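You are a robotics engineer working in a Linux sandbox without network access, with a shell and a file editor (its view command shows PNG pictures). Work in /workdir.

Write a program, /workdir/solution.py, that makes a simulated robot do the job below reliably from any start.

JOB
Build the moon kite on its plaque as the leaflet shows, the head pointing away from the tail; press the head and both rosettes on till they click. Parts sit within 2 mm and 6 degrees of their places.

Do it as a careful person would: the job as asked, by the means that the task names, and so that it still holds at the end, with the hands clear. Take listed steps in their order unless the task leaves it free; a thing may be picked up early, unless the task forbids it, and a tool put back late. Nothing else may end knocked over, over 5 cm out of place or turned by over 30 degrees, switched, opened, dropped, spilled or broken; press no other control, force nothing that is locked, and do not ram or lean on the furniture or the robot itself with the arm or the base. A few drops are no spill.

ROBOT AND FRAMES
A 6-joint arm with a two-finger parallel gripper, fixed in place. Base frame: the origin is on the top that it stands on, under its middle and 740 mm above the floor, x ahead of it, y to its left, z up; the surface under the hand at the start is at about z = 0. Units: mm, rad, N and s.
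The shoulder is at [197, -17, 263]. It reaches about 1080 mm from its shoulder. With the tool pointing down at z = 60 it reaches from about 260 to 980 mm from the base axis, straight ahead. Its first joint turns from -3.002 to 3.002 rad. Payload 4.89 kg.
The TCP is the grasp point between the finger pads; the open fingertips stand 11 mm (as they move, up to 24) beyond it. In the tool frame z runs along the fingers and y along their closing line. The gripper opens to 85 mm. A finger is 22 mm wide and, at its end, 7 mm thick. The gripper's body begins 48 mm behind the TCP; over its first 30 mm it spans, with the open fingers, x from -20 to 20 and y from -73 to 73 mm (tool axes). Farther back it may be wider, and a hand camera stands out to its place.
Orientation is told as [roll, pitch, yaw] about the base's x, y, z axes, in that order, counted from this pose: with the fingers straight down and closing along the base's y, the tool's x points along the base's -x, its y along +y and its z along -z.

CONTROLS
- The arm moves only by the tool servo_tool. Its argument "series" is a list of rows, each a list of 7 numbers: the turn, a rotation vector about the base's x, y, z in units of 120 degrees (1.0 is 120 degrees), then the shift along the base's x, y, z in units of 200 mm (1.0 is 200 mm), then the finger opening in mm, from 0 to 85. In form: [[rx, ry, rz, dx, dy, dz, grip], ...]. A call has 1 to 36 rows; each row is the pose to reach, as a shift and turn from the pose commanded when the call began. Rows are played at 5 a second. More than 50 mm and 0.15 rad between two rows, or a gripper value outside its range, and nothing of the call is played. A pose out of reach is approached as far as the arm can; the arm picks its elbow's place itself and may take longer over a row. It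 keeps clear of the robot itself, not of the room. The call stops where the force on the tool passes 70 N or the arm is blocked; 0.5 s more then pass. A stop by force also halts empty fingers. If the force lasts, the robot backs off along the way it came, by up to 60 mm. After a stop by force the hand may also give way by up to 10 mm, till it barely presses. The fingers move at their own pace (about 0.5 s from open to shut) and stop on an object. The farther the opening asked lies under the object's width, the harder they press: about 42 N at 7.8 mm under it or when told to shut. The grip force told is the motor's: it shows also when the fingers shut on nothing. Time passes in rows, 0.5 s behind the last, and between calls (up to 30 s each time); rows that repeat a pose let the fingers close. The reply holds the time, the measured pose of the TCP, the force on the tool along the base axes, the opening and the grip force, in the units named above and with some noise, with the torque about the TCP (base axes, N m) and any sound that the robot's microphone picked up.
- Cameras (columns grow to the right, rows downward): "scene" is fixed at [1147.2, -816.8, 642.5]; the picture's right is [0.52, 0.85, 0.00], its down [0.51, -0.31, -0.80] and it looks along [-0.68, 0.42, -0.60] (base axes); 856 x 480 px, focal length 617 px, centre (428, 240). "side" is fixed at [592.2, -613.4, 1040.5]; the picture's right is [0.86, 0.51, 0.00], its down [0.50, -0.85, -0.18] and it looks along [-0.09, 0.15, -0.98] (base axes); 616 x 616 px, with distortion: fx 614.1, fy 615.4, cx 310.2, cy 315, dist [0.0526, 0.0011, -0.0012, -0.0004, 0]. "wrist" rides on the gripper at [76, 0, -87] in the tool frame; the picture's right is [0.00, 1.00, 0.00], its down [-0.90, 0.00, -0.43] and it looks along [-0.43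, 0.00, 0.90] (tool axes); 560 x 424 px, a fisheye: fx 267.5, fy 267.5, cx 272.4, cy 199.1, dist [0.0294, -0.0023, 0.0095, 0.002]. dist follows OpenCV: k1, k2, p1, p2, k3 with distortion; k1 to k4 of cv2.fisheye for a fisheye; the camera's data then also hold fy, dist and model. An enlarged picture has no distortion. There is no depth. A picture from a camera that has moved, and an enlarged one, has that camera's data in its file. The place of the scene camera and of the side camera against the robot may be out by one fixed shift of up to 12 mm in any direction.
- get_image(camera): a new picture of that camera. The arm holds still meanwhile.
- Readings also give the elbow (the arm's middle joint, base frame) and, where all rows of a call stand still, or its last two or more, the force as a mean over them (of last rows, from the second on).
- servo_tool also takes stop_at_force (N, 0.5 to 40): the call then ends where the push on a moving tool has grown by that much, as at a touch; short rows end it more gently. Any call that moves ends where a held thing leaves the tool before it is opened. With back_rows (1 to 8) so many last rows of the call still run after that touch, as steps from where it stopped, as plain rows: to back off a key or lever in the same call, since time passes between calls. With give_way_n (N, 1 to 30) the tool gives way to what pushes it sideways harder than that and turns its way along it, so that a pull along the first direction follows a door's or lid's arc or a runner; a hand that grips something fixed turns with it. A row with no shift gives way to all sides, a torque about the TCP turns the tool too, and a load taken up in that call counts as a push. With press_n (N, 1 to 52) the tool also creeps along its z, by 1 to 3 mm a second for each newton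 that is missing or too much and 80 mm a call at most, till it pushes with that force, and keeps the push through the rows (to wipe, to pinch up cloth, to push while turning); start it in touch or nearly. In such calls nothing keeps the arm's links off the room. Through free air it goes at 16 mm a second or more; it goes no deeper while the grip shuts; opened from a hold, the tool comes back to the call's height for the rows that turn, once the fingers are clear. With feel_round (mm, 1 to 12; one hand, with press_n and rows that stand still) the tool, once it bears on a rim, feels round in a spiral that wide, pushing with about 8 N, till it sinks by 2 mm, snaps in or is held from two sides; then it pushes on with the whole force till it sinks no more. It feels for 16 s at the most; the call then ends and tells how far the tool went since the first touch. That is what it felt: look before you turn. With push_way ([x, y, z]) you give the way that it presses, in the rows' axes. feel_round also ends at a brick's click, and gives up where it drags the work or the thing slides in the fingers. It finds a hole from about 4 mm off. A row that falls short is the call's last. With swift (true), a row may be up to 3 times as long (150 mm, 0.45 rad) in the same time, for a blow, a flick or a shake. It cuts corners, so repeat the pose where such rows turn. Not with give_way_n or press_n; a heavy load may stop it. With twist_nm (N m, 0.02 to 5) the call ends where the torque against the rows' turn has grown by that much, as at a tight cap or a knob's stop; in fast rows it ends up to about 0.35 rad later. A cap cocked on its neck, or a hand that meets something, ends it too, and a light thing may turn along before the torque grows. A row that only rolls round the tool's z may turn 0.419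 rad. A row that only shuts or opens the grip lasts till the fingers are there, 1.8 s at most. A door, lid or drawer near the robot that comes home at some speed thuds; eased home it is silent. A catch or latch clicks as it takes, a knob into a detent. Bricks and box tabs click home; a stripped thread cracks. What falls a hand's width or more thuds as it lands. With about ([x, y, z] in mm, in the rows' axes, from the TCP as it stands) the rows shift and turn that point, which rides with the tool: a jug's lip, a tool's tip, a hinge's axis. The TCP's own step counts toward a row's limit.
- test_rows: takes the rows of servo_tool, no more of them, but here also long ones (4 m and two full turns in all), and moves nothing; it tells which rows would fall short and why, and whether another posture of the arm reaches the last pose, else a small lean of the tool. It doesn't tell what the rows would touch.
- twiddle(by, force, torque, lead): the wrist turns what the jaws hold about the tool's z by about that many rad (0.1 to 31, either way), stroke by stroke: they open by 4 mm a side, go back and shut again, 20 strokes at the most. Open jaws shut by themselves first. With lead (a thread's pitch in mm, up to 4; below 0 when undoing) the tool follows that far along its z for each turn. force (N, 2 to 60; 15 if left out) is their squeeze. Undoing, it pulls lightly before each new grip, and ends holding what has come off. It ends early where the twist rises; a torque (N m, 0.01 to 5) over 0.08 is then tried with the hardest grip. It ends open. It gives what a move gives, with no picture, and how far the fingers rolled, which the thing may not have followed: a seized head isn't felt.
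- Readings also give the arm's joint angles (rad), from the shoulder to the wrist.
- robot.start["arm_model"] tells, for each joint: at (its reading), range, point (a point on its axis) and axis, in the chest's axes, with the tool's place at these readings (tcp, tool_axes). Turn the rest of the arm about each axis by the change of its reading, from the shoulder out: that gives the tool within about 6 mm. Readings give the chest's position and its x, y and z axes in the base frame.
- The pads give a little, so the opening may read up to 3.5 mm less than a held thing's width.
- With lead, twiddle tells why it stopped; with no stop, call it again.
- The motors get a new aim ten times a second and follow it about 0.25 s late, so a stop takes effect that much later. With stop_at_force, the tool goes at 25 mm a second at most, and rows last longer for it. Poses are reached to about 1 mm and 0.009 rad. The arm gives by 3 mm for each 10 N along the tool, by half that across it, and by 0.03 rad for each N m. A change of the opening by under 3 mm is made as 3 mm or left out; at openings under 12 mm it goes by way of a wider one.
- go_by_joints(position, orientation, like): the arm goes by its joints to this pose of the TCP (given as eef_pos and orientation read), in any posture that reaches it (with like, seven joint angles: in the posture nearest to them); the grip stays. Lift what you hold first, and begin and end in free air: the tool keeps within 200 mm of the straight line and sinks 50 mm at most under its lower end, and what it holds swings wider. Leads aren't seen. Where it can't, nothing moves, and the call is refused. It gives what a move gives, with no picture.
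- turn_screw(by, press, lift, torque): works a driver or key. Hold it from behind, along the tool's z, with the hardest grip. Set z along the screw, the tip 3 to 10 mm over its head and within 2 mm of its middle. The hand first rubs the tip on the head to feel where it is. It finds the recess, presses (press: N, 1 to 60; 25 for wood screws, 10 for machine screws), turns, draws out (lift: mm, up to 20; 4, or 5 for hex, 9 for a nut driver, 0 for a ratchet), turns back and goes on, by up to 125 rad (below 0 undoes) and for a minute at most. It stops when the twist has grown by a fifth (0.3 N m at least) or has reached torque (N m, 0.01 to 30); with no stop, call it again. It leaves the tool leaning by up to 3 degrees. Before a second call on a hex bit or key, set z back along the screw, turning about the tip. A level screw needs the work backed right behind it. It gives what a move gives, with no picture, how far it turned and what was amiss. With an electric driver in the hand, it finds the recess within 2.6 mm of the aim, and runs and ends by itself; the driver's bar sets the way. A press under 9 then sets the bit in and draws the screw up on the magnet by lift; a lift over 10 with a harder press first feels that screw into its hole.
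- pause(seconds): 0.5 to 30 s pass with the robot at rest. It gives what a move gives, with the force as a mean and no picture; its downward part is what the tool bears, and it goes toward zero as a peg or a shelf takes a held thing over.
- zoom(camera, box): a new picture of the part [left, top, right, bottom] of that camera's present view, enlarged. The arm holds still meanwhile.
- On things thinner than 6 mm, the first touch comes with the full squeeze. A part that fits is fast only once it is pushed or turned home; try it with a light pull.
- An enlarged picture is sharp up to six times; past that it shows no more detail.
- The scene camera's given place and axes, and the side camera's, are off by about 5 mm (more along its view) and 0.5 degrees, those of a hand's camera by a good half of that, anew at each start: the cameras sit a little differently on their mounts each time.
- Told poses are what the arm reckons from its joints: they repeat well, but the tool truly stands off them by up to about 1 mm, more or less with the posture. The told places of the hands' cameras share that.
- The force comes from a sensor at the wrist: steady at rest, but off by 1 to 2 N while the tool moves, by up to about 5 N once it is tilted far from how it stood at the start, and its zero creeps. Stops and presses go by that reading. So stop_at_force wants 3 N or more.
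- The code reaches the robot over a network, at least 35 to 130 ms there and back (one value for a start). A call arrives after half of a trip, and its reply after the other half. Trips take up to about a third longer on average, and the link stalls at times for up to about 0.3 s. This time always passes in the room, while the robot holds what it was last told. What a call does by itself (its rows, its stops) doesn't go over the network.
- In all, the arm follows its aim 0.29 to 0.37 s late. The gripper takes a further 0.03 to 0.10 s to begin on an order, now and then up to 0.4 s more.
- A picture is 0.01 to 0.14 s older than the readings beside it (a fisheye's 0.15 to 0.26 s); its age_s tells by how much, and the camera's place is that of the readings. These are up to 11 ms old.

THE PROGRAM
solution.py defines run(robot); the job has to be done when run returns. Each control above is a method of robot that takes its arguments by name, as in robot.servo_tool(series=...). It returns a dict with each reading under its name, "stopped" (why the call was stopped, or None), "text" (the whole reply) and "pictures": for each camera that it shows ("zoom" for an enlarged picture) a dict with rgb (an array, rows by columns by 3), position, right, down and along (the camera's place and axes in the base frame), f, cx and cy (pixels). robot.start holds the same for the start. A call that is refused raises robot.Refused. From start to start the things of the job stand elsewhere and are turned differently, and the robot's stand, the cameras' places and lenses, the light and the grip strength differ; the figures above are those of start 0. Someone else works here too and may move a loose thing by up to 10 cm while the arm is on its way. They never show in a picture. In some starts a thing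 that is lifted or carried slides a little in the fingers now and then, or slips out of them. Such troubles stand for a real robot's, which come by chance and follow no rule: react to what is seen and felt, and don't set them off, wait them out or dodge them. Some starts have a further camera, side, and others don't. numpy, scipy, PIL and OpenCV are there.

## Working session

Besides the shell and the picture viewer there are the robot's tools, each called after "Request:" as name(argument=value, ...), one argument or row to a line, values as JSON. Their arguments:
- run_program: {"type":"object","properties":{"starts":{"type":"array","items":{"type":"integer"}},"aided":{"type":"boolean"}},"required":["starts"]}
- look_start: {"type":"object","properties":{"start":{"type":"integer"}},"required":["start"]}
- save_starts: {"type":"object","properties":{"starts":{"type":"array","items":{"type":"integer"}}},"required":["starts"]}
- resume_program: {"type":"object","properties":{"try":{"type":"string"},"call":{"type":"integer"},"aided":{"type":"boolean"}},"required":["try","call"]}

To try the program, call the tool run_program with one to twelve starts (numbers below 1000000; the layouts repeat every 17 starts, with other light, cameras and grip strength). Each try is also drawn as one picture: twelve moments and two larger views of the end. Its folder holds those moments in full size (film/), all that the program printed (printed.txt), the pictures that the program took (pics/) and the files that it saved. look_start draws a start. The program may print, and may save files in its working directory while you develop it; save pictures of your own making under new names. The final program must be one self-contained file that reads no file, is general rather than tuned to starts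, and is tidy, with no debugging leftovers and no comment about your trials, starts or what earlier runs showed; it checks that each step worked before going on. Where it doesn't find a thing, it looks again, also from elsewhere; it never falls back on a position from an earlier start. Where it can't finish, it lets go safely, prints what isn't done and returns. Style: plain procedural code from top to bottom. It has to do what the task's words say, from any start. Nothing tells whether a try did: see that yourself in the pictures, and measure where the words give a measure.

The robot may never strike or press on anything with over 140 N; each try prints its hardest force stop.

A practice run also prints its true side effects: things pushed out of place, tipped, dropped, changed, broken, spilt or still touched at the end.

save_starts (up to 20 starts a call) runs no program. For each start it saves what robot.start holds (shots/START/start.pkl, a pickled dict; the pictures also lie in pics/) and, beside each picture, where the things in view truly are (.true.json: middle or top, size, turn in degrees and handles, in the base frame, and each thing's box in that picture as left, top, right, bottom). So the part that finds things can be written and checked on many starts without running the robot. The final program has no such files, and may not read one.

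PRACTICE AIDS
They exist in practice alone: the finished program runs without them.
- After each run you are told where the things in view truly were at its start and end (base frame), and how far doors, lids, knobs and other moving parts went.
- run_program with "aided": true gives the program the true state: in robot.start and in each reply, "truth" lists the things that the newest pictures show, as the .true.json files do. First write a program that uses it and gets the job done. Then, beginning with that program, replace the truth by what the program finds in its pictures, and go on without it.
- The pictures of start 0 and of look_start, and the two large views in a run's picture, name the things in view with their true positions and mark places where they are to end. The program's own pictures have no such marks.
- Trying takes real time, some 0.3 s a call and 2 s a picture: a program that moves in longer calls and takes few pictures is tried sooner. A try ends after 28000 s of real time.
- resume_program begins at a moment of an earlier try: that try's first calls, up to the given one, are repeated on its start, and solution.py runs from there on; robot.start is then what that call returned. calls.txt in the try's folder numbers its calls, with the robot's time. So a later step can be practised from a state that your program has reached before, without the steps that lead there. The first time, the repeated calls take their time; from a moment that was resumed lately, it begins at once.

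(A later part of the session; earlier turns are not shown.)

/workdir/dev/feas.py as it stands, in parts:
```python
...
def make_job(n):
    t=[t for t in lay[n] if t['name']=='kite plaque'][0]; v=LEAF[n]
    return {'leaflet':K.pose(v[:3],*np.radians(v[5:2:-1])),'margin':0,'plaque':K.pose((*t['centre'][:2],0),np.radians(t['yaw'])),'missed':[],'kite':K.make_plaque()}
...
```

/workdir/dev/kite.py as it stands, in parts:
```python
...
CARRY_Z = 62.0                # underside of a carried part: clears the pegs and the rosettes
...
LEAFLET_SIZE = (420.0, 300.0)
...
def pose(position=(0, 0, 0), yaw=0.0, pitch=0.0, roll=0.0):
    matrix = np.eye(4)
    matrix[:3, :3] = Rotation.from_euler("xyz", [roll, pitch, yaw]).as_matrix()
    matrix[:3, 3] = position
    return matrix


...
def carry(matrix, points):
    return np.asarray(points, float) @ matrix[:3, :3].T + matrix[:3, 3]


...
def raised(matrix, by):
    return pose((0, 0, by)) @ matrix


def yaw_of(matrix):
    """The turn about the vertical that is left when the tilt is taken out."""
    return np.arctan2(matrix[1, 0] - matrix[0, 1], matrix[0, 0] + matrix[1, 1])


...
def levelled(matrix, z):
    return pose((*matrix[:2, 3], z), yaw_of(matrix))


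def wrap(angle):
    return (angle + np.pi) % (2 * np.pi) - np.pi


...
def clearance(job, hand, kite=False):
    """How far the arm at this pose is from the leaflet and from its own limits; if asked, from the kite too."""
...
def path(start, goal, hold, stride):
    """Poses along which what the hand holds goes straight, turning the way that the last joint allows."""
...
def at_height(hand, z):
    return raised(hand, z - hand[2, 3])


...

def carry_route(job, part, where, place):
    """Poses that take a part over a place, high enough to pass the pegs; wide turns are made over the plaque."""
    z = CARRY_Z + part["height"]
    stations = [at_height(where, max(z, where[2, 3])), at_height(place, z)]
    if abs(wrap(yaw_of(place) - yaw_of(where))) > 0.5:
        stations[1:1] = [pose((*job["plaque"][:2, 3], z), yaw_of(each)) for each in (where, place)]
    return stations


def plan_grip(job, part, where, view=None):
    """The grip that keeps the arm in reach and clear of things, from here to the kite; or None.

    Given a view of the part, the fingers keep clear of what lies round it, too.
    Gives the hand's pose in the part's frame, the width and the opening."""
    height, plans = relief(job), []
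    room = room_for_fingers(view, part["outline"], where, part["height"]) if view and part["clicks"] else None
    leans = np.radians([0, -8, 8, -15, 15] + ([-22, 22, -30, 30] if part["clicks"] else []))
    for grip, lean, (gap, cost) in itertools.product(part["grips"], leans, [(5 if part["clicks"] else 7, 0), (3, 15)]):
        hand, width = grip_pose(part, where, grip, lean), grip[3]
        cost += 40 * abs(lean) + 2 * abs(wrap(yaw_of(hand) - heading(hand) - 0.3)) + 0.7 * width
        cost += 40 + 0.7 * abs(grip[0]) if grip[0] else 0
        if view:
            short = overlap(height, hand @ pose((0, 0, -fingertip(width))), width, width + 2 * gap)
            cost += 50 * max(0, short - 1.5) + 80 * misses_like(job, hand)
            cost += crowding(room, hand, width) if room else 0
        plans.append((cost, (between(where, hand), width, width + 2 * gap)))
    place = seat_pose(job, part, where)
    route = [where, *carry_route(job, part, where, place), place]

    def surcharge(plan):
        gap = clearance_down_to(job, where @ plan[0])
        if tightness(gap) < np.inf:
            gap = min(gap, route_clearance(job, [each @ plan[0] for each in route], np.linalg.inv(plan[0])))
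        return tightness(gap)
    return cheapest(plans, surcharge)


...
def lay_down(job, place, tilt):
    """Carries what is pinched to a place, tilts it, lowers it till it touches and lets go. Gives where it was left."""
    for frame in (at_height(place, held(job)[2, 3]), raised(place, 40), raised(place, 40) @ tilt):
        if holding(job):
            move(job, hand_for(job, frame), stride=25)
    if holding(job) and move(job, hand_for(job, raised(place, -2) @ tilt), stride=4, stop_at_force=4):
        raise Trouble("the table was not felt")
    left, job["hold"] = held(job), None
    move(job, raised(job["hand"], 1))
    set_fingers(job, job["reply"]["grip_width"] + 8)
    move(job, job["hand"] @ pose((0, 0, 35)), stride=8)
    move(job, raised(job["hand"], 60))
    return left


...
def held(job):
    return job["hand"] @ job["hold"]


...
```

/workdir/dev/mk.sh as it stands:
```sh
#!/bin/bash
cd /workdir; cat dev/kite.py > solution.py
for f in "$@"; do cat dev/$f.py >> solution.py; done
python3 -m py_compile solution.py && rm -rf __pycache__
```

```bash
cd /workdir; cat > dev/t46.py <<'E'
import sys; sys.path.insert(0,'dev')
from feas import *
for n,pts in ((3,[(927,-371),(997,-431),(1014,-347),(983,-398)]),(11,[(919,-400),(955,-440),(947,-435),(996,-369),(921,-467),(988,-448)]),(5,[(746,-64)]),(14,[(733,-168)])):
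    job=make_job(n)
    for p in pts:
        out=[]
        for lean in (15,22,30,38,45,52,60):
            b=max((round(K.clearance(job,K.pose((*p,3),np.radians(az),-np.radians(lean))@K.pose((0,0,24)))),az) for az in range(-180,180,10))
            out.append((lean,*b))
        print(n,p,out)
E
python3 dev/t46.py
```

```text
3 (927, -371) [(15, 16, -30), (22, 27, -40), (30, 32, -40), (38, 32, -50), (45, 15, -70), (52, -7, -80), (60, -16, -100)]
3 (997, -431) [(15, -52, -30), (22, -51, -50), (30, -41, -20), (38, -26, -30), (45, -26, -20), (52, -29, -70), (60, -51, 20)]
3 (1014, -347) [(15, -51, 0), (22, -50, -20), (30, -12, -20), (38, -4, -30), (45, -6, -30), (52, -15, -70), (60, -44, -80)]
3 (983, -398) [(15, -50, 20), (22, -28, -20), (30, -7, -30), (38, -2, -30), (45, -5, -30), (52, -18, -80), (60, -49, 20)]
11 (919, -400) [(15, 5, -30), (22, 15, -40), (30, 20, -40), (38, 20, -50), (45, 10, -70), (52, -13, -80), (60, -29, -100)]
11 (955, -440) [(15, -48, 30), (22, -24, -20), (30, -9, -30), (38, -6, -30), (45, -9, -30), (52, -27, 0), (60, -38, -90)]
11 (947, -435) [(15, -45, -20), (22, -14, -30), (30, -3, -30), (38, -1, -40), (45, -4, -40), (52, -23, 0), (60, -38, -90)]
11 (996, -369) [(15, -50, 0), (22, -31, -20), (30, -10, -20), (38, -5, -30), (45, -7, -30), (52, -25, 0), (60, -46, -80)]
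11 (921, -467) [(15, -29, -30), (22, -11, -30), (30, -2, -30), (38, -1, -30), (45, -4, -30), (52, -22, 0), (60, -44, 20)]
11 (988, -448) [(15, -50, -20), (22, -50, 20), (30, -42, -20), (38, -29, -20), (45, -29, -20), (52, -34, -20), (60, -52, 40)]
5 (746, -64) [(15, 10, -160), (22, 13, -170), (30, 16, -160), (38, 19, -160), (45, 22, -150), (52, 24, -140), (60, 5, -140)]
14 (733, -168) [(15, 22, -180), (22, 24, -180), (30, 28, -170), (38, 31, -170), (45, 33, -160), (52, 34, -150), (60, 14, -140)]
```

```bash
cd /workdir; python3 - <<'E'
s=open('dev/kite.py').read()
def rep(a,b):
    global s
    assert s.count(a)==1,(s.count(a),a)
    s=s.replace(a,b)
rep('''def carry_route(job, part, where, place):
    """Poses that take a part over a place, high enough to pass the pegs; wide turns are made over the plaque."""
    z = CARRY_Z + part["height"]
    stations = [at_height(where, max(z, where[2, 3])), at_height(place, z)]
    if abs(wrap(yaw_of(place) - yaw_of(where))) > 0.5:
        stations[1:1] = [pose((*job["plaque"][:2, 3], z), yaw_of(each)) for each in (where, place)]
    return stations
''','''def round_leaflet(job, where):
    """For a pose beside the leaflet, a list of the station off the leaflet's front corner; else an empty one."""
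    if job["leaflet"] is None:
        return []
    foot = levelled(job["leaflet"], 0)
    across, behind, _ = carry(np.linalg.inv(foot), where[:3, 3])
    aside = abs(across) - LEAFLET_SIZE[0] / 2
    shift = foot[:3, :3] @ (np.sign(across) * max(0, 65 - aside), -70 - behind, 0)
    return [pose(shift) @ where] if aside > 0 and behind > -50 else []


def carry_route(job, part, where, place):
    """Poses that take a part over a place, high enough to pass the pegs; wide turns are made over the plaque."""
    z = CARRY_Z + part["height"]
    first, last = at_height(where, max(z, where[2, 3])), at_height(place, z)
    turning = []
    if abs(wrap(yaw_of(place) - yaw_of(where))) > 0.5:
        turning = [pose((*job["plaque"][:2, 3], z), yaw_of(each)) for each in (where, place)]
    return [first, *round_leaflet(job, first), *turning, *round_leaflet(job, last), last]
''')
rep('''([-22, 22, -30, 30] if part["clicks"] else [])''','''([-22, 22, -30, 30, -38, 38] if part["clicks"] else [])''')
rep('''    for frame in (at_height(place, held(job)[2, 3]), raised(place, 40), raised(place, 40) @ tilt):
''','''    low = raised(place, 40)
    for frame in (*round_leaflet(job, held(job)), at_height(place, held(job)[2, 3]), low, low @ tilt):
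''')
open('dev/kite.py','w').write(s)
E
timeout 570 python3 dev/feas.py small 20
```

```text
3 leaflet [ 462. -168.    1.] [((-99, 'head'), [997, -431]), ((-99, 'head'), [1014, -347]), ((-99, 'head'), [1014, -405]), ((-99, 'head'), [983, -398]), ((-99, 'head'), [1010, -418])]
11 leaflet [ 485. -138.    7.] [((-99, 'head'), [955, -440]), ((-99, 'head'), [947, -435]), ((-99, 'head'), [961, -413]), ((0, 'head'), [969, -384]), ((-99, 'head'), [965, -461]), ((-3, 'head'), [957, -398]), ((-99, 'head'), [956, -447]), ((-99, 'head'), [959, -430]), ((-99, 'head'), [996, -369]), ((-99, 'head'), [988, -448]), ((-99, 'head'), [1008, -386]), ((-99, 'head'), [953, -432]), ((-99, 'head'), [921, -467]), ((-3, 'head'), [903, -470]), ((-99, 'head'), [995, -432])]
1020 cases 17 no plan 3 tight 124s worst cpu 1.7
```

```bash
cd /workdir; cp dev/kite.py dev/kite_v9.py; dev/mk.sh debug
```

```text
(no output)
```

Request:
run_program(
  starts=[207,212,213,214,215,216,217,218,219,220,221,222],
)

```text
start 207: the program ran to its end; ended at 480 s after 308 calls; force stops 0; side effects: none; picture: runs/026_start207/film.png
truly, at the start (base frame, mm): kite plaque middle [560.0, -323.0, 26.0], turned -179.0 degrees; crescent tail middle [280.0, -258.0, 21.0], turned 8.0 degrees; kite wing middle [280.0, -366.0, 21.0], turned -2.0 degrees; humming bow middle [790.0, -387.0, 21.0], turned 2.0 degrees; waist piece middle [790.0, -305.0, 21.0], turned 92.0 degrees; rosette middle [776.0, -493.0, 7.0], turned -88.0 degrees; rosette middle [748.0, -118.0, 7.0], turned -67.0 degrees; kite head middle [927.0, -371.0, 7.0], turned 131.0 degrees; leaflet middle [463.0, -73.0, 133.0], turned 1.0 degrees
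truly, at the end (base frame, mm): kite plaque middle [560.0, -323.0, 26.0], turned -179.0 degrees; crescent tail middle [559.0, -265.0, 33.0], turned -179.0 degrees; kite wing middle [560.0, -347.0, 33.0], turned -180.0 degrees; humming bow middle [561.0, -398.0, 33.0], turned -180.0 degrees; waist piece middle [560.0, -292.0, 39.0], turned -180.0 degrees; rosette middle [559.0, -243.0, 49.0], turned -87.0 degrees; rosette middle [560.0, -341.0, 49.0], turned -135.0 degrees; kite head middle [561.0, -416.0, 43.0], turned -179.0 degrees; leaflet middle [466.0, -75.0, 133.0], turned 1.0 degrees
The kite is built.
n: fetch 8, put_on False 1, descents 8, survey 2, press_home 1, snaps 3, stops 7, leant 1, lost 2 {' snap'}

start 212: the program ran to its end; ended at 301 s after 210 calls; force stops 0; side effects: none; picture: runs/026_start212/film.png
truly, at the start (base frame, mm): kite plaque middle [548.0, -279.0, 26.0], turned 3.0 degrees; crescent tail middle [281.0, -237.0, 21.0], turned 8.0 degrees; kite wing middle [280.0, -366.0, 21.0], turned -2.0 degrees; humming bow middle [790.0, -387.0, 21.0], turned 2.0 degrees; waist piece middle [790.0, -317.0, 21.0], turned 92.0 degrees; rosette middle [762.0, -483.0, 7.0], turned 98.0 degrees; rosette middle [431.0, -457.0, 7.0], turned 92.0 degrees; kite head middle [791.0, -178.0, 7.0], turned 76.0 degrees; leaflet middle [482.0, 4.0, 133.0], turned -2.0 degrees
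truly, at the end (base frame, mm): kite plaque middle [549.0, -279.0, 26.0], turned 3.0 degrees; crescent tail middle [551.0, -337.0, 33.0], turned 2.0 degrees; kite wing middle [548.0, -255.0, 33.0], turned 2.0 degrees; humming bow middle [545.0, -204.0, 33.0], turned 3.0 degrees; waist piece middle [550.0, -310.0, 39.0], turned 3.0 degrees; rosette middle [548.0, -261.0, 49.0], turned 102.0 degrees; rosette middle [552.0, -359.0, 49.0], turned 92.0 degrees; kite head middle [544.0, -186.0, 43.0], turned 4.0 degrees; leaflet middle [482.0, 4.0, 133.0], turned -2.0 degrees
The kite is built.
n: fetch 8, put_on False 1, descents 7, survey 1, press_home 0, snaps 3, stops 2, leant 0, lost 0 {' snap'}

start 213: the simulator could not run this start; take another

start 214: the program ran to its end; ended at 446 s after 289 calls; force stops 0; side effects: none; picture: runs/026_start214/film.png
truly, at the start (base frame, mm): kite plaque middle [562.0, -309.0, 26.0], turned -1.0 degrees; crescent tail middle [283.0, -312.0, 21.0], turned 5.0 degrees; kite wing middle [280.0, -416.0, 21.0], turned -2.0 degrees; humming bow middle [790.0, -437.0, 21.0], turned 2.0 degrees; waist piece middle [790.0, -367.0, 21.0], turned 92.0 degrees; rosette middle [540.0, -479.0, 7.0], turned 59.0 degrees; rosette middle [679.0, -569.0, 7.0], turned -1.0 degrees; kite head middle [740.0, -298.0, 7.0], turned 155.0 degrees
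truly, at the end (base frame, mm): kite plaque middle [562.0, -309.0, 26.0], turned -1.0 degrees; crescent tail middle [560.0, -368.0, 33.0], turned -1.0 degrees; kite wing middle [562.0, -286.0, 33.0], turned -1.0 degrees; humming bow middle [790.0, -437.0, 21.0], turned 2.0 degrees; waist piece middle [561.0, -341.0, 39.0], turned 179.0 degrees; rosette middle [560.0, -389.0, 49.0], turned 56.0 degrees; rosette middle [977.0, -517.0, 12.0], turned 33.0 degrees; kite head middle [740.0, -298.0, 7.0], turned 155.0 degrees
Stopped: the rosette was not found, or could not be gripped. Not on the kite: rosette, bow, head.
n: fetch 7, put_on False 2, descents 4, survey 7, press_home 0, snaps 1, stops 5, leant 0, lost 0 {' snap'}

start 215: the program ran to its end; ended at 387 s after 251 calls; force stops 0; side effects: none; picture: runs/026_start215/film.png
truly, at the start (base frame, mm): kite plaque middle [549.0, -331.0, 26.0], turned -2.0 degrees; crescent tail middle [277.0, -302.0, 21.0], turned 2.0 degrees; kite wing middle [267.0, -407.0, 21.0], turned 1.0 degrees; humming bow middle [790.0, -437.0, 21.0], turned 2.0 degrees; waist piece middle [790.0, -367.0, 21.0], turned 92.0 degrees; rosette middle [751.0, -297.0, 7.0], turned -8.0 degrees; rosette middle [702.0, -526.0, 7.0], turned -176.0 degrees; kite head middle [919.0, -400.0, 7.0], turned 110.0 degrees; leaflet middle [476.0, -42.0, 133.0], turned 7.0 degrees
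truly, at the end (base frame, mm): kite plaque middle [549.0, -331.0, 26.0], turned -2.0 degrees; crescent tail middle [547.0, -390.0, 33.0], turned -2.0 degrees; kite wing middle [550.0, -307.0, 33.0], turned -2.0 degrees; humming bow middle [551.0, -256.0, 33.0], turned -1.0 degrees; waist piece middle [548.0, -363.0, 39.0], turned 178.0 degrees; rosette middle [547.0, -411.0, 49.0], turned -8.0 degrees; rosette middle [550.0, -313.0, 49.0], turned -176.0 degrees; kite head middle [552.0, -239.0, 43.0], turned -2.0 degrees; leaflet middle [476.0, -42.0, 133.0], turned 7.0 degrees
The kite is built.
n: fetch 8, put_on False 1, descents 7, survey 6, press_home 0, snaps 3, stops 2, leant 0, lost 0 {' snap'}

start 216: the program ran to its end; ended at 281 s after 207 calls; force stops 0; side effects: none; picture: runs/026_start216/film.png
truly, at the start (base frame, mm): kite plaque middle [496.0, -322.0, 26.0], turned -84.0 degrees; crescent tail middle [236.0, -288.0, 21.0], turned -3.0 degrees; kite wing middle [230.0, -416.0, 21.0], turned -2.0 degrees; humming bow middle [740.0, -437.0, 21.0], turned 2.0 degrees; waist piece middle [740.0, -367.0, 21.0], turned 92.0 degrees; rosette middle [885.0, -251.0, 7.0], turned 178.0 degrees; rosette middle [803.0, -512.0, 7.0], turned 160.0 degrees; kite head middle [743.0, -499.0, 7.0], turned -95.0 degrees; leaflet middle [502.0, -32.0, 133.0], turned -4.0 degrees
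truly, at the end (base frame, mm): kite plaque middle [496.0, -323.0, 26.0], turned -84.0 degrees; crescent tail middle [438.0, -329.0, 33.0], turned -84.0 degrees; kite wing middle [520.0, -320.0, 33.0], turned -84.0 degrees; humming bow middle [571.0, -315.0, 33.0], turned -84.0 degrees; waist piece middle [465.0, -326.0, 39.0], turned 96.0 degrees; rosette middle [514.0, -321.0, 49.0], turned -179.0 degrees; rosette middle [416.0, -331.0, 49.0], turned 160.0 degrees; kite head middle [588.0, -313.0, 43.0], turned -84.0 degrees; leaflet middle [502.0, -32.0, 133.0], turned -4.0 degrees
The kite is built.
n: fetch 7, put_on False 0, descents 8, survey 1, press_home 1, snaps 3, stops 2, leant 0, lost 0 {' snap'}

start 217: the program ran to its end; ended at 264 s after 198 calls; force stops 0; side effects: none; picture: runs/026_start217/film.png
truly, at the start (base frame, mm): kite plaque middle [526.0, -325.0, 26.0], turned 0.0 degrees; crescent tail middle [280.0, -299.0, 21.0], turned 4.0 degrees; kite wing middle [280.0, -416.0, 21.0], turned -2.0 degrees; humming bow middle [790.0, -437.0, 21.0], turned 2.0 degrees; waist piece middle [790.0, -367.0, 21.0], turned 92.0 degrees; rosette middle [500.0, -535.0, 7.0], turned 109.0 degrees; rosette middle [859.0, -310.0, 7.0], turned -32.0 degrees; kite head middle [716.0, -527.0, 7.0], turned 166.0 degrees; leaflet middle [500.0, -24.0, 133.0], turned 0.0 degrees
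truly, at the end (base frame, mm): kite plaque middle [526.0, -325.0, 26.0], turned 0.0 degrees; crescent tail middle [526.0, -383.0, 33.0], turned 0.0 degrees; kite wing middle [526.0, -301.0, 33.0], turned 0.0 degrees; humming bow middle [526.0, -250.0, 33.0], turned 0.0 degrees; waist piece middle [526.0, -356.0, 39.0], turned -180.0 degrees; rosette middle [526.0, -307.0, 49.0], turned 111.0 degrees; rosette middle [526.0, -405.0, 49.0], turned -32.0 degrees; kite head middle [525.0, -232.0, 43.0], turned 0.0 degrees; leaflet middle [500.0, -24.0, 133.0], turned 0.0 degrees
The kite is built.
n: fetch 8, put_on False 1, descents 7, survey 1, press_home 0, snaps 3, stops 2, leant 0, lost 0 {' snap'}

start 218: the program ran to its end; ended at 259 s after 186 calls; force stops 0; side effects: none; picture: runs/026_start218/film.png
truly, at the start (base frame, mm): kite plaque middle [539.0, -337.0, 26.0], turned -2.0 degrees; crescent tail middle [281.0, -312.0, 21.0], turned 7.0 degrees; kite wing middle [280.0, -416.0, 21.0], turned -2.0 degrees; humming bow middle [790.0, -437.0, 21.0], turned 2.0 degrees; waist piece middle [791.0, -360.0, 21.0], turned 92.0 degrees; rosette middle [736.0, -308.0, 7.0], turned 87.0 degrees; rosette middle [727.0, -225.0, 7.0], turned -167.0 degrees; kite head middle [777.0, -235.0, 7.0], turned -10.0 degrees; leaflet middle [494.0, -62.0, 133.0], turned -7.0 degrees
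truly, at the end (base frame, mm): kite plaque middle [539.0, -337.0, 26.0], turned -2.0 degrees; crescent tail middle [538.0, -396.0, 33.0], turned -2.0 degrees; kite wing middle [540.0, -313.0, 33.0], turned -2.0 degrees; humming bow middle [542.0, -262.0, 33.0], turned -2.0 degrees; waist piece middle [539.0, -368.0, 39.0], turned 178.0 degrees; rosette middle [537.0, -417.0, 49.0], turned 86.0 degrees; rosette middle [540.0, -319.0, 49.0], turned -168.0 degrees; kite head middle [543.0, -244.0, 43.0], turned -2.0 degrees; leaflet middle [494.0, -62.0, 133.0], turned -7.0 degrees
The kite is built.
n: fetch 7, put_on False 0, descents 7, survey 1, press_home 0, snaps 3, stops 2, leant 0, lost 0 {' snap'}

start 219: the program ran to its end; ended at 257 s after 183 calls; force stops 0; side effects: none; picture: runs/026_start219/film.png
truly, at the start (base frame, mm): kite plaque middle [543.0, -308.0, 26.0], turned 4.0 degrees; crescent tail middle [287.0, -296.0, 21.0], turned 1.0 degrees; kite wing middle [280.0, -416.0, 21.0], turned -2.0 degrees; humming bow middle [790.0, -437.0, 21.0], turned 2.0 degrees; waist piece middle [790.0, -367.0, 21.0], turned 92.0 degrees; rosette middle [870.0, -275.0, 7.0], turned -14.0 degrees; rosette middle [752.0, -275.0, 7.0], turned -144.0 degrees; kite head middle [655.0, -539.0, 7.0], turned 112.0 degrees
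truly, at the end (base frame, mm): kite plaque middle [543.0, -308.0, 26.0], turned 4.0 degrees; crescent tail middle [547.0, -366.0, 33.0], turned 4.0 degrees; kite wing middle [542.0, -284.0, 33.0], turned 4.0 degrees; humming bow middle [538.0, -233.0, 33.0], turned 4.0 degrees; waist piece middle [545.0, -338.0, 39.0], turned 4.0 degrees; rosette middle [542.0, -290.0, 49.0], turned -14.0 degrees; rosette middle [548.0, -387.0, 49.0], turned -143.0 degrees; kite head middle [537.0, -215.0, 43.0], turned 3.0 degrees; leaflet middle [496.0, -18.0, 133.0], turned 0.0 degrees
The kite is built.
n: fetch 7, put_on False 0, descents 7, survey 1, press_home 0, snaps 3, stops 1, leant 0, lost 0 {' snap'}

start 220: the program ran to its end; ended at 250 s after 180 calls; force stops 0; side effects: none; picture: runs/026_start220/film.png
truly, at the start (base frame, mm): kite plaque middle [546.0, -218.0, 26.0], turned 7.0 degrees; crescent tail middle [279.0, -211.0, 21.0], turned 3.0 degrees; kite wing middle [280.0, -316.0, 21.0], turned -2.0 degrees; humming bow middle [790.0, -337.0, 21.0], turned 2.0 degrees; waist piece middle [790.0, -267.0, 21.0], turned 92.0 degrees; rosette middle [735.0, -207.0, 7.0], turned -88.0 degrees; rosette middle [676.0, -481.0, 7.0], turned 9.0 degrees; kite head middle [672.0, -414.0, 7.0], turned 67.0 degrees; leaflet middle [556.0, 37.0, 133.0], turned -2.0 degrees
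truly, at the end (base frame, mm): kite plaque middle [546.0, -218.0, 26.0], turned 7.0 degrees; crescent tail middle [553.0, -276.0, 33.0], turned 6.0 degrees; kite wing middle [543.0, -194.0, 33.0], turned 6.0 degrees; humming bow middle [537.0, -143.0, 33.0], turned 7.0 degrees; waist piece middle [549.0, -249.0, 39.0], turned 7.0 degrees; rosette middle [555.0, -297.0, 49.0], turned -87.0 degrees; rosette middle [544.0, -200.0, 49.0], turned 9.0 degrees; kite head middle [535.0, -126.0, 43.0], turned 6.0 degrees; leaflet middle [556.0, 37.0, 133.0], turned -2.0 degrees
The kite is built.
n: fetch 7, put_on False 0, descents 7, survey 1, press_home 0, snaps 3, stops 1, leant 0, lost 0 {' snap'}

start 221: the program ran to its end; ended at 276 s after 208 calls; force stops 1, the hardest at 70 N; side effects: none; picture: runs/026_start221/film.png
truly, at the start (base frame, mm): kite plaque middle [543.0, -360.0, 26.0], turned 6.0 degrees; crescent tail middle [272.0, -309.0, 21.0], turned 3.0 degrees; kite wing middle [280.0, -416.0, 21.0], turned -2.0 degrees; humming bow middle [790.0, -437.0, 21.0], turned 2.0 degrees; waist piece middle [790.0, -367.0, 21.0], turned 92.0 degrees; rosette middle [712.0, -383.0, 7.0], turned 16.0 degrees; rosette middle [648.0, -530.0, 7.0], turned 32.0 degrees; kite head middle [810.0, -262.0, 7.0], turned 44.0 degrees; leaflet middle [567.0, -49.0, 133.0], turned -5.0 degrees
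truly, at the end (base frame, mm): kite plaque middle [543.0, -361.0, 26.0], turned 6.0 degrees; crescent tail middle [550.0, -419.0, 33.0], turned 6.0 degrees; kite wing middle [541.0, -337.0, 33.0], turned 6.0 degrees; humming bow middle [536.0, -286.0, 33.0], turned 6.0 degrees; waist piece middle [547.0, -392.0, 39.0], turned 6.0 degrees; rosette middle [541.0, -343.0, 49.0], turned 16.0 degrees; rosette middle [551.0, -440.0, 49.0], turned 32.0 degrees; kite head middle [534.0, -268.0, 43.0], turned 6.0 degrees; leaflet middle [567.0, -49.0, 133.0], turned -5.0 degrees
The kite is built.
n: fetch 8, put_on False 1, descents 8, survey 1, press_home 1, snaps 3, stops 4, leant 0, lost 0 {' snap ', ' snap'}

start 222: the program ran to its end; ended at 241 s after 183 calls; force stops 0; side effects: none; picture: runs/026_start222/film.png
truly, at the start (base frame, mm): kite plaque middle [559.0, -214.0, 26.0], turned -3.0 degrees; crescent tail middle [279.0, -205.0, 21.0], turned 0.0 degrees; kite wing middle [303.0, -312.0, 21.0], turned 3.0 degrees; humming bow middle [790.0, -337.0, 21.0], turned 2.0 degrees; waist piece middle [790.0, -267.0, 21.0], turned 92.0 degrees; rosette middle [807.0, -475.0, 7.0], turned 143.0 degrees; rosette middle [937.0, -208.0, 7.0], turned -126.0 degrees; kite head middle [692.0, -405.0, 7.0], turned -76.0 degrees; leaflet middle [598.0, 66.0, 133.0], turned -3.0 degrees
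truly, at the end (base frame, mm): kite plaque middle [559.0, -214.0, 26.0], turned -3.0 degrees; crescent tail middle [555.0, -273.0, 33.0], turned -3.0 degrees; kite wing middle [560.0, -190.0, 33.0], turned -3.0 degrees; humming bow middle [563.0, -139.0, 33.0], turned -3.0 degrees; waist piece middle [557.0, -245.0, 39.0], turned 177.0 degrees; rosette middle [560.0, -196.0, 49.0], turned 143.0 degrees; rosette middle [554.0, -294.0, 49.0], turned -126.0 degrees; kite head middle [564.0, -122.0, 43.0], turned -3.0 degrees; leaflet middle [598.0, 66.0, 133.0], turned -3.0 degrees
The kite is built.
n: fetch 7, put_on False 0, descents 7, survey 1, press_home 0, snaps 3, stops 1, leant 0, lost 0 {' snap'}
```

```bash
cd /workdir; echo == 207; grep -B6 -A1 leant runs/026_start207/log.txt | cut -c1-260; grep -E "^[<>] (fetch|put_right|pinch|track_plaque False|locate)|left the" runs/026_start207/log.txt | tail -18| cut -c1-150; echo == 214; awk '/^> fetch rosette \(0, 18/{p=1} p' runs/026_start214/log.txt | grep -E "^<|STOP" | cut -c1-170 | head -50; echo == 215; grep -E "^< (fetch|sightings|examine|put_on|look_down|plan_pinch)|STOP|> survey" runs/026_start215/log.txt | cut -c1-170 | tail -42
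```

```text
== 207
< pinch True cpu 0.0
> lay_down
  c160 servo_tool 4  t250 [774.4, -232.8, 107.0] [0.003, 0.004, 0.0] F [0.4, 0.5, 0.5]  g 23.5 41.9 
  c161 servo_tool 20  t255 [419.1, -543.9, 106.9] [0.0, 0.002, -1.194] F [0.6, 0.2, -0.1]  g 22.5 42.4 
  c162 servo_tool 2  t256 [419.3, -544.2, 63.9] [0.0, 0.0, -1.194] F [0.3, -0.2, 0.3]  g 22.5 42.5 
  c163 servo_tool 1  t257 [419.2, -544.1, 64.0] [0.0, 0.0, -1.194] F [0.3, -0.4, 0.5]  g 22.5 42.7 
  c164 servo_tool 12 {'stop_at_force': 4} t260 [419.5, -544.1, 26.3] [0.0, 0.0, -1.194] F [0.6, -0.1, 0.8] STOP stopped in row 12: the force on the tool changed by as much  g 22.5 43.2 the upper arm leant on something, up to 5 N
  c165 servo_tool 1  t261 [419.6, -544.0, 27.5] [0.0, 0.0, -1.194] F [0.3, 0.1, 0.4]  g 22.5 42.2 
< track_plaque False cpu 0.2
> fetch rosette (0, 18, 56)
< fetch (747.23 -117.44 13.78 | 0.00 0.00 -0.02) cpu 1.0
  c131 servo_tool 10  t202 [695.2, -268.5, 91.1] [0.002, 0.265, -1.044] F [0.9, 0.6, 0.0] STOP stopped in row 4: the held thing left the tool; the com
> fetch rosette (0, 18, 56)
> put_right rosette (0, 18, 56)
> pinch
< pinch True cpu 0.0
> pinch
< pinch True cpu 0.0
> pinch
< pinch True cpu 0.0
< put_right (431.05 -540.30 14.00 | 0.00 0.00 0.00) cpu 5.3
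< fetch (431.04 -539.54 13.50 | 0.00 0.00 -0.02) cpu 7.4
> fetch bow (0, 84, 36)
< fetch (789.70 -378.26 24.04 | 0.00 0.00 2.23) cpu 1.2
> fetch head (0, 84, 50)
< fetch (932.69 -364.76 13.58 | 0.00 0.00 131.10) cpu 2.6
== 214
< sightings ['(542.42 -478.42 14.00 | 0.00 0.00 0.00)', '(679.85 -565.59 14.00 | 0.00 0.00 0.00)'] cpu 0.2
< examine ['(679.32 -569.49 13.29 | 0.00 0.00 0.03)', ['(0.00 0.00 13.07 | 0.00 0.00 -30.00)', 24, 34]] cpu 0.4
< grasp True cpu 0.0
< fetch (679.32 -569.49 13.29 | 0.00 0.00 0.03) cpu 0.6
< off_seat [ 117.16 -277.17   21.12   -0.     -0.      0.  ] cpu 0.0
  c137 servo_tool 14  t185 [640.8, -478.6, 89.2] [-0.002, 0.002, -0.524] F [0.3, 0.5, -0.2] STOP stopped in row 5: the held thing left the tool; the commande g 12.0 0.0 
< line_up False cpu 0.0
< put_on False cpu 0.0
< sightings ['(542.42 -478.42 14.00 | 0.00 0.00 0.00)'] cpu 0.2
< examine None cpu 0.2
< examine None cpu 0.1
< survey None cpu 0.2
< sightings ['(775.42 -561.20 14.00 | 0.00 0.00 0.00)'] cpu 0.2
< examine None cpu 0.4
< examine None cpu 0.2
< bare_place (661.48 -530.10 0.00 | 0.00 0.00 -51.01) cpu 0.1
< look_down ['..', '(775.80 -564.22 14.00 | 0.00 0.00 0.00)', '..'] cpu 0.1
< plan_pinch ['(771.71 -559.68 25.59 | 0.00 0.00 -48.00)', 23.47, 36.47] cpu 0.7
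< pinch True cpu 0.1
  c173 servo_tool 12 {'stop_at_force': 4} t244 [661.5, -530.9, 25.4] [0.0, 0.003, -0.89] F [0.9, 0.1, 1.0] STOP stopped in row 12: the force on the tool changed by as muc
< lay_down (661.45 -530.84 1.31 | -0.00 0.17 -50.99) cpu 0.0
< look_down ['..', '(665.22 -534.83 14.00 | 0.00 0.00 0.00)', '..'] cpu 0.1
< shows_print False cpu 0.0
< plan_pinch ['(657.28 -526.09 27.36 | -0.00 -30.00 -48.00)', 23.47, 36.47] cpu 0.2
< pinch True cpu 0.0
  c191 servo_tool 12 {'stop_at_force': 4} t275 [646.1, -542.2, 25.9] [0.004, 0.955, -2.462] F [1.2, -1.1, 0.9] STOP stopped in row 10: the force on the tool changed by as
< lay_down (661.46 -529.92 11.99 | 0.23 54.72 -141.06) cpu 0.0
< look_down ['..', '(657.41 -532.04 14.00 | 0.00 0.00 0.00)', '..'] cpu 0.1
< shows_print False cpu 0.0
< plan_pinch ['(657.35 -531.90 38.36 | 0.00 0.00 -54.00)', 14.36, 27.36] cpu 0.0
  c207 servo_tool 6  t305 [657.0, -532.1, 107.0] [-0.002, 0.0, -0.939] F [0.4, 0.3, -0.1] STOP stopped in row 6: the held thing left the tool; the commande g 0.0 31.4 
< pinch True cpu 0.0
< lay_down (656.96 -532.13 82.64 | -0.11 0.00 -53.80) cpu 0.0
< look_down None cpu 0.0
< put_right None cpu 1.9
< bare_place (661.48 -530.10 0.00 | 0.00 0.00 -51.01) cpu 0.1
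< look_down None cpu 0.0
< put_right None cpu 0.4
< survey None cpu 0.2
< sightings ['(982.25 -518.27 14.00 | 0.00 0.00 0.00)'] cpu 0.2
< examine None cpu 0.3
< examine None cpu 0.1
< bare_place (661.48 -530.10 0.00 | 0.00 0.00 -51.01) cpu 0.1
< look_down None cpu 0.0
< put_right None cpu 0.3
< bare_place (661.48 -530.10 0.00 | 0.00 0.00 -51.01) cpu 0.1
< look_down None cpu 0.0
< put_right None cpu 0.3
< survey None cpu 0.2
< sightings ['(982.25 -518.47 14.00 | 0.00 0.00 0.00)'] cpu 0.2
== 215
< examine None cpu 1.4
> survey
< sightings ['(278.14 -327.59 24.00 | 0.00 0.00 4.00)'] cpu 0.6
< examine None cpu 1.4
> survey
< sightings ['(299.17 -330.12 24.00 | 0.00 0.00 12.00)', '(268.04 -338.43 24.00 | 0.00 0.00 4.00)'] cpu 0.6
< examine ['(277.27 -323.46 23.59 | 0.00 0.00 2.58)', ['(3.79 -0.40 14.16 | 0.00 15.00 -0.00)', 47.6, 61.6]] cpu 0.5
< fetch (277.27 -323.46 23.59 | 0.00 0.00 2.58) cpu 10.3
< put_on True cpu 0.2
< sightings ['(272.56 -424.62 24.00 | 0.00 0.00 4.00)'] cpu 0.4
< examine ['(266.69 -412.99 23.75 | 0.00 0.00 2.15)', ['(3.42 6.00 12.77 | -0.00 15.00 -0.00)', 56, 70]] cpu 0.5
< fetch (266.69 -412.99 23.75 | 0.00 0.00 2.15) cpu 1.0
< put_on True cpu 0.3
< sightings ['(791.24 -367.23 24.00 | 0.00 0.00 4.00)'] cpu 0.3
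< examine ['(789.88 -367.57 24.06 | 0.00 0.00 2.89)', ['(0.00 0.00 16.17 | 0.00 0.00 -10.30)', 39.4, 53.4]] cpu 0.3
< fetch (789.88 -367.57 24.06 | 0.00 0.00 2.89) cpu 0.7
< put_on True cpu 0.3
< sightings ['(739.18 -312.29 14.00 | 0.00 0.00 0.00)', '(706.55 -510.99 14.00 | 0.00 0.00 0.00)', '(690.31 -541.06 14.00 | 0.00 0.00 0.00)'] cpu 0.2
< examine ['(750.96 -297.97 13.69 | 0.00 0.00 0.00)', ['(0.00 0.00 13.07 | 0.00 0.00 0.00)', 24, 34]] cpu 0.4
< fetch (750.96 -297.97 13.69 | 0.00 0.00 0.00) cpu 0.6
< put_on True cpu 0.4
< sightings ['(707.06 -511.35 14.00 | 0.00 0.00 0.00)', '(690.66 -541.01 14.00 | 0.00 0.00 0.00)'] cpu 0.2
< examine ['(701.54 -526.47 13.34 | 0.00 0.00 -0.03)', ['(-1.73 1.00 14.22 | -0.00 -8.00 -30.00)', 24, 34]] cpu 0.5
< fetch (701.54 -526.47 13.34 | 0.00 0.00 -0.03) cpu 0.7
< put_on True cpu 0.4
< sightings ['(794.81 -423.47 24.00 | 0.00 0.00 4.00)'] cpu 0.8
< examine ['(789.82 -428.67 24.15 | 0.00 0.00 2.86)', ['(-0.00 -0.20 17.89 | 0.00 0.00 -0.00)', 16.3, 30.3]] cpu 0.4
< fetch (789.82 -428.67 24.15 | 0.00 0.00 2.86) cpu 1.3
  c186 servo_tool 13  t286 [676.6, -343.0, 85.5] [0.002, -0.003, 0.016] F [0.4, -0.1, 0.7] STOP stopped in row 7: the held thing left the tool; the commande g 8.4 2.9 
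< put_on False cpu 0.0
< sightings [] cpu 0.8
< examine None cpu 0.2
> survey
< sightings ['(720.23 -379.88 24.00 | 0.00 0.00 0.00)'] cpu 0.7
< examine ['(722.77 -381.41 24.87 | 0.00 0.00 0.02)', ['(0.00 -0.20 17.89 | 0.00 0.00 0.00)', 16.3, 30.3]] cpu 0.4
< fetch (722.77 -381.41 24.87 | 0.00 0.00 0.02) cpu 2.3
< put_on True cpu 0.3
< sightings ['(913.96 -391.89 14.00 | 0.00 0.00 108.00)'] cpu 0.9
< examine ['(927.13 -398.14 13.86 | 0.00 0.00 110.70)', ['(3.40 7.78 14.70 | 0.00 -30.00 -113.60)', 28, 38]] cpu 1.4
< fetch (927.13 -398.14 13.86 | 0.00 0.00 110.70) cpu 2.3
  c239 servo_tool 9 {'stop_at_force': 8} t372 [554.9, -239.9, 70.6] [0.002, -0.522, -1.997] F [0.8, 0.0, 1.0] STOP stopped in row 7: the force on the tool changed by as m
< put_on True cpu 0.4
```

```bash
cd /workdir; head -62 runs/026_start215/log.txt | grep -v -E "get_image|^>" | cut -c1-180; grep -h -E "mount error" runs/02[456]*/log.txt | cut -c1-120; for r in runs/0*_start{11,113,130,215}; do echo $r $(grep -h "^< find_leaflet" $r/log.txt 2>/dev/null| tail -1); done
```

```text
  c1 servo_tool 1  t1 [484.1, -248.9, 338.3] [0.0, 0.0, 0.0] F [0.0, -0.1, -0.2]  g 85.2 0.2 
  c4 servo_tool 17  t6 [537.1, -343.9, 334.5] [0.005, -0.001, 1.64] F [-0.3, 0.5, 0.0]  g 85.2 0.1 
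  c6 servo_tool 18  t11 [537.1, -343.9, 334.9] [-0.002, 0.002, -0.154] F [0.1, 0.4, 0.1]  g 85.2 0.0 
  c8 servo_tool 20  t16 [537.1, -344.0, 334.6] [-0.003, 0.002, -2.154] F [-0.2, 0.0, 0.2]  g 85.2 0.1 
< survey None cpu 0.2
  c12 zoom {'camera': 'wrist', 'box': [125, 33, 409, 255]}
  fit#1 plaque (549.45 -334.77 -2.99 | -0.04 -0.21 -1.98) share 0.76 d [ 0.15  0.26 -2.99 -0.04 -0.21 -1.98] f418
< find_leaflet (488.02 -138.61 0.00 | 62.00 0.00 7.02) cpu 0.9
  c13 servo_tool 8  t20 [592.5, -347.1, 149.7] [-0.002, 0.0, -1.852] F [0.2, 0.2, 0.7]  g 85.2 0.2 
  c14 zoom {'camera': 'wrist', 'box': [95, 33, 368, 282]}
  c15 servo_tool 21  t25 [558.8, -378.9, 149.8] [0.004, -0.002, 0.211] F [0.4, 0.9, 0.4]  g 85.2 0.0 
  c16 zoom {'camera': 'wrist', 'box': [171, 33, 448, 280]}
< calibrate True cpu 0.2
mount error [-1.92 -0.11 -4.11 -0.01  0.28 -1.15] plaque (548.37 -331.97 0.00 | 0.00 0.00 -0.83)
< find_leaflet (485.09 -137.10 0.00 | 62.00 0.00 8.44) cpu 0.9
< sightings ['(277.00 -328.02 24.00 | 0.00 0.00 4.00)'] cpu 0.8
  c17 servo_tool 10  t30 [280.4, -328.0, 108.3] [0.0, 0.258, 0.07] F [0.8, 0.3, 1.1]  g 85.2 0.1 
  c18 zoom {'camera': 'wrist', 'box': [182, 43, 393, 350]}
  fit#2 tail (277.26 -323.46 23.78 | 1.05 0.27 2.70) share 0.48 d [-1.46 -1.06 -0.22  1.06  0.25 -1.31] f408
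  fit#3 tail (277.28 -323.47 23.74 | 1.15 0.30 2.70) share 0.47 d [-6.58 -0.42 17.74  1.15  0.28 -1.3 ] f408
  fit#4 tail (277.26 -323.46 23.78 | 1.05 0.27 2.70) share 0.48 d [-1.46 -1.06 -0.22  1.06  0.25 -1.31] f408
  fit#5 tail (277.25 -323.46 23.82 | 0.98 0.27 2.70) share 0.48 d [  0.65   0.21 -12.18   0.98   0.26  -1.31] f408
  fit#6 tail (277.26 -323.46 23.84 | 0.96 0.27 2.70) share 0.49 d [  4.14  -1.39 -24.16   0.96   0.26  -1.31] f408
  c19 zoom {'camera': 'wrist', 'box': [110, 33, 433, 364]}
  fit#7 tail (277.30 -323.46 23.77 | 1.46 0.47 2.77) share 0.36 d [-1.86 -1.24 -0.23  1.47  0.46 -1.23] f347
  fit#8 tail (277.31 -323.46 23.67 | 1.61 0.49 2.78) share 0.36 d [-6.57 -0.41 17.67  1.61  0.48 -1.22] f347
  fit#9 tail (277.30 -323.46 23.77 | 1.46 0.47 2.77) share 0.36 d [-1.86 -1.24 -0.23  1.47  0.46 -1.23] f347
  fit#10 tail (277.29 -323.46 23.82 | 1.38 0.47 2.77) share 0.36 d [ -1.78   0.54 -12.18   1.38   0.46  -1.24] f347
  fit#11 tail (277.28 -323.46 23.90 | 1.23 0.50 2.76) share 0.36 d [  4.07  -1.34 -24.1    1.24   0.49  -1.24] f347
< examine None cpu 1.4
  c20 servo_tool 17  t35 [548.8, -332.2, 334.9] [0.0, -0.004, 1.67] F [-0.7, -0.2, 0.4]  g 85.2 0.1 
  c22 servo_tool 18  t40 [548.6, -331.9, 334.8] [-0.002, -0.003, -0.124] F [-0.2, 0.2, 0.1]  g 85.2 0.1 
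  c24 servo_tool 20  t44 [548.5, -331.9, 335.0] [0.0, 0.0, -2.126] F [-0.3, 0.0, 0.5]  g 85.2 0.0 
< survey None cpu 0.1
< sightings ['(277.40 -328.06 24.00 | 0.00 0.00 4.00)'] cpu 0.7
  c28 servo_tool 22  t51 [281.2, -327.6, 108.1] [-0.003, 0.263, 0.064] F [0.6, 0.1, 1.5]  g 85.2 0.0 
  c29 zoom {'camera': 'wrist', 'box': [182, 43, 393, 350]}
  fit#12 tail (277.16 -323.36 23.59 | 1.07 0.12 2.63) share 0.48 d [-1.98 -1.17 -0.41  1.07  0.1  -1.37] f408
  fit#13 tail (277.16 -323.37 23.54 | 1.17 0.09 2.63) share 0.49 d [-6.4  -0.22 17.54  1.17  0.08 -1.38] f408
  fit#14 tail (277.16 -323.36 23.59 | 1.07 0.12 2.63) share 0.48 d [-1.98 -1.17 -0.41  1.07  0.1  -1.37] f408
mount error [ 1.58  0.58  0.19 -0.11  0.16 -0.04] plaque (543.41 -307.95 0.00 | 0.00 0.00 3.97)
mount error [-0.04 -2.3   1.47 -0.16 -0.07  0.25] plaque (559.21 -322.88 0.00 | 0.00 0.00 -179.19)
mount error [ 2.07 -0.93 -3.52 -0.06 -0.11  0.48] plaque (500.32 -319.02 0.00 | 0.00 0.00 -174.80)
mount error [ 0.55  0.33  2.49 -0.15 -0.05 -0.08] plaque (548.31 -278.80 0.00 | 0.00 0.00 2.77)
mount error [ 2.38 -3.37  6.1   0.08  0.55 -0.35] plaque (548.63 -331.43 0.00 | 0.00 0.00 -1.27)
mount error [ 0.53 -0.62  2.92  0.07  0.01  0.33] plaque (549.08 -369.85 0.00 | 0.00 0.00 -7.48)
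mount error [-2.21  0.56 -0.93 -0.27  0.22 -0.12] plaque (526.20 -324.91 0.00 | 0.00 0.00 0.45)
mount error [-1.07  1.36  0.14 -0.16 -0.02 -0.04] plaque (538.98 -336.57 0.00 | 0.00 0.00 -1.87)
mount error [-2.33  1.45  2.84  0.11 -0.24  0.65] plaque (543.44 -308.10 0.00 | 0.00 0.00 3.30)
mount error [-1.22 -1.45  1.39  0.16  0.19 -0.37] plaque (545.32 -218.21 0.00 | 0.00 0.00 6.84)
mount error [-0.97 -1.23 -1.62 -0.04  0.14 -0.25] plaque (542.70 -360.35 0.00 | 0.00 0.00 6.14)
mount error [-1.09  0.97  0.73 -0.1  -0.17  0.27] plaque (558.86 -214.38 0.00 | 0.00 0.00 -3.12)
mount error [ 3.52 -0.51 -2.88 -0.11  0.1   0.3 ] plaque (529.78 -363.80 0.00 | 0.00 0.00 -2.67)
mount error [ 0.46 -1.02 -3.08 -0.1   0.17  0.22] plaque (559.16 -323.15 0.00 | 0.00 0.00 -179.37)
mount error [ 2.86 -2.39 -3.37 -0.23 -0.04 -0.17] plaque (483.10 -335.15 0.00 | 0.00 0.00 -0.67)
mount error [-0.43 -1.59  1.28 -0.17 -0.25  0.3 ] plaque (501.55 -319.78 0.00 | 0.00 0.00 -174.72)
mount error [ 0.43 -0.29 -2.28 -0.08 -0.13  0.35] plaque (549.74 -370.02 0.00 | 0.00 0.00 -7.61)
mount error [ 2.38 -3.9  -1.66 -0.37  0.25 -0.08] plaque (545.17 -277.14 0.00 | 0.00 0.00 10.43)
mount error [ 0.18 -0.93 -3.11 -0.1   0.26  0.05] plaque (559.08 -323.24 0.00 | 0.00 0.00 -179.18)
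mount error [-1.58 -1.09 -0.98 -0.15  0.22 -0.62] plaque (547.49 -278.68 0.00 | 0.00 0.00 3.30)
mount error [-0.39 -0.62  3.85  0.15  0.41 -0.5 ] plaque (561.85 -310.08 0.00 | 0.00 0.00 -0.94)
mount error [-1.92 -0.11 -4.11 -0.01  0.28 -1.15] plaque (548.37 -331.97 0.00 | 0.00 0.00 -0.83)
mount error [-0.58  1.87  1.69  0.37 -0.11 -0.11] plaque (495.59 -322.73 0.00 | 0.00 0.00 -84.27)
mount error [ 1.04  2.67  1.7  -0.13 -0.06 -0.19] plaque (525.59 -324.80 0.00 | 0.00 0.00 0.38)
mount error [ 0.64 -5.01 -2.48 -0.06 -0.41 -0.16] plaque (540.17 -337.00 0.00 | 0.00 0.00 -1.95)
mount error [ 0.65 -3.28 -3.68  0.08 -0.06  0.33] plaque (543.12 -307.15 0.00 | 0.00 0.00 3.75)
mount error [-3.67  0.42  2.69 -0.08  0.19 -0.63] plaque (545.72 -218.62 0.00 | 0.00 0.00 7.19)
mount error [-0.28  0.35  5.47 -0.2  -0.19  0.18] plaque (543.26 -361.13 0.00 | 0.00 0.00 5.83)
mount error [ 0.62 -3.04  3.94 -0.34  0.01  0.14] plaque (558.29 -214.02 0.00 | 0.00 0.00 -3.22)
runs/005_start11
runs/011_start11 < find_leaflet (484.99 -136.41 0.00 | 62.00 0.00 7.25) cpu 0.8
runs/014_start113 < find_leaflet (484.62 -139.19 0.00 | 62.00 0.00 7.71) cpu 0.8
runs/015_start113 < find_leaflet (484.75 -139.26 0.00 | 62.00 0.00 7.02) cpu 0.8
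runs/017_start113 < find_leaflet (484.62 -139.08 0.00 | 62.00 0.00 7.02) cpu 0.8
runs/020_start113 < find_leaflet (483.06 -137.65 0.00 | 62.00 0.00 7.36) cpu 0.8
runs/021_start113
runs/022_start113
runs/023_start113
runs/024_start113 < find_leaflet (483.20 -139.27 0.00 | 62.00 0.00 6.91) cpu 0.9
runs/018_start130 < find_leaflet (485.23 -136.03 0.00 | 62.00 0.00 6.91) cpu 0.8
runs/019_start130 < find_leaflet (485.20 -136.12 0.00 | 62.00 0.00 6.91) cpu 0.8
runs/026_start215 < find_leaflet (485.09 -137.10 0.00 | 62.00 0.00 8.44) cpu 0.9
```

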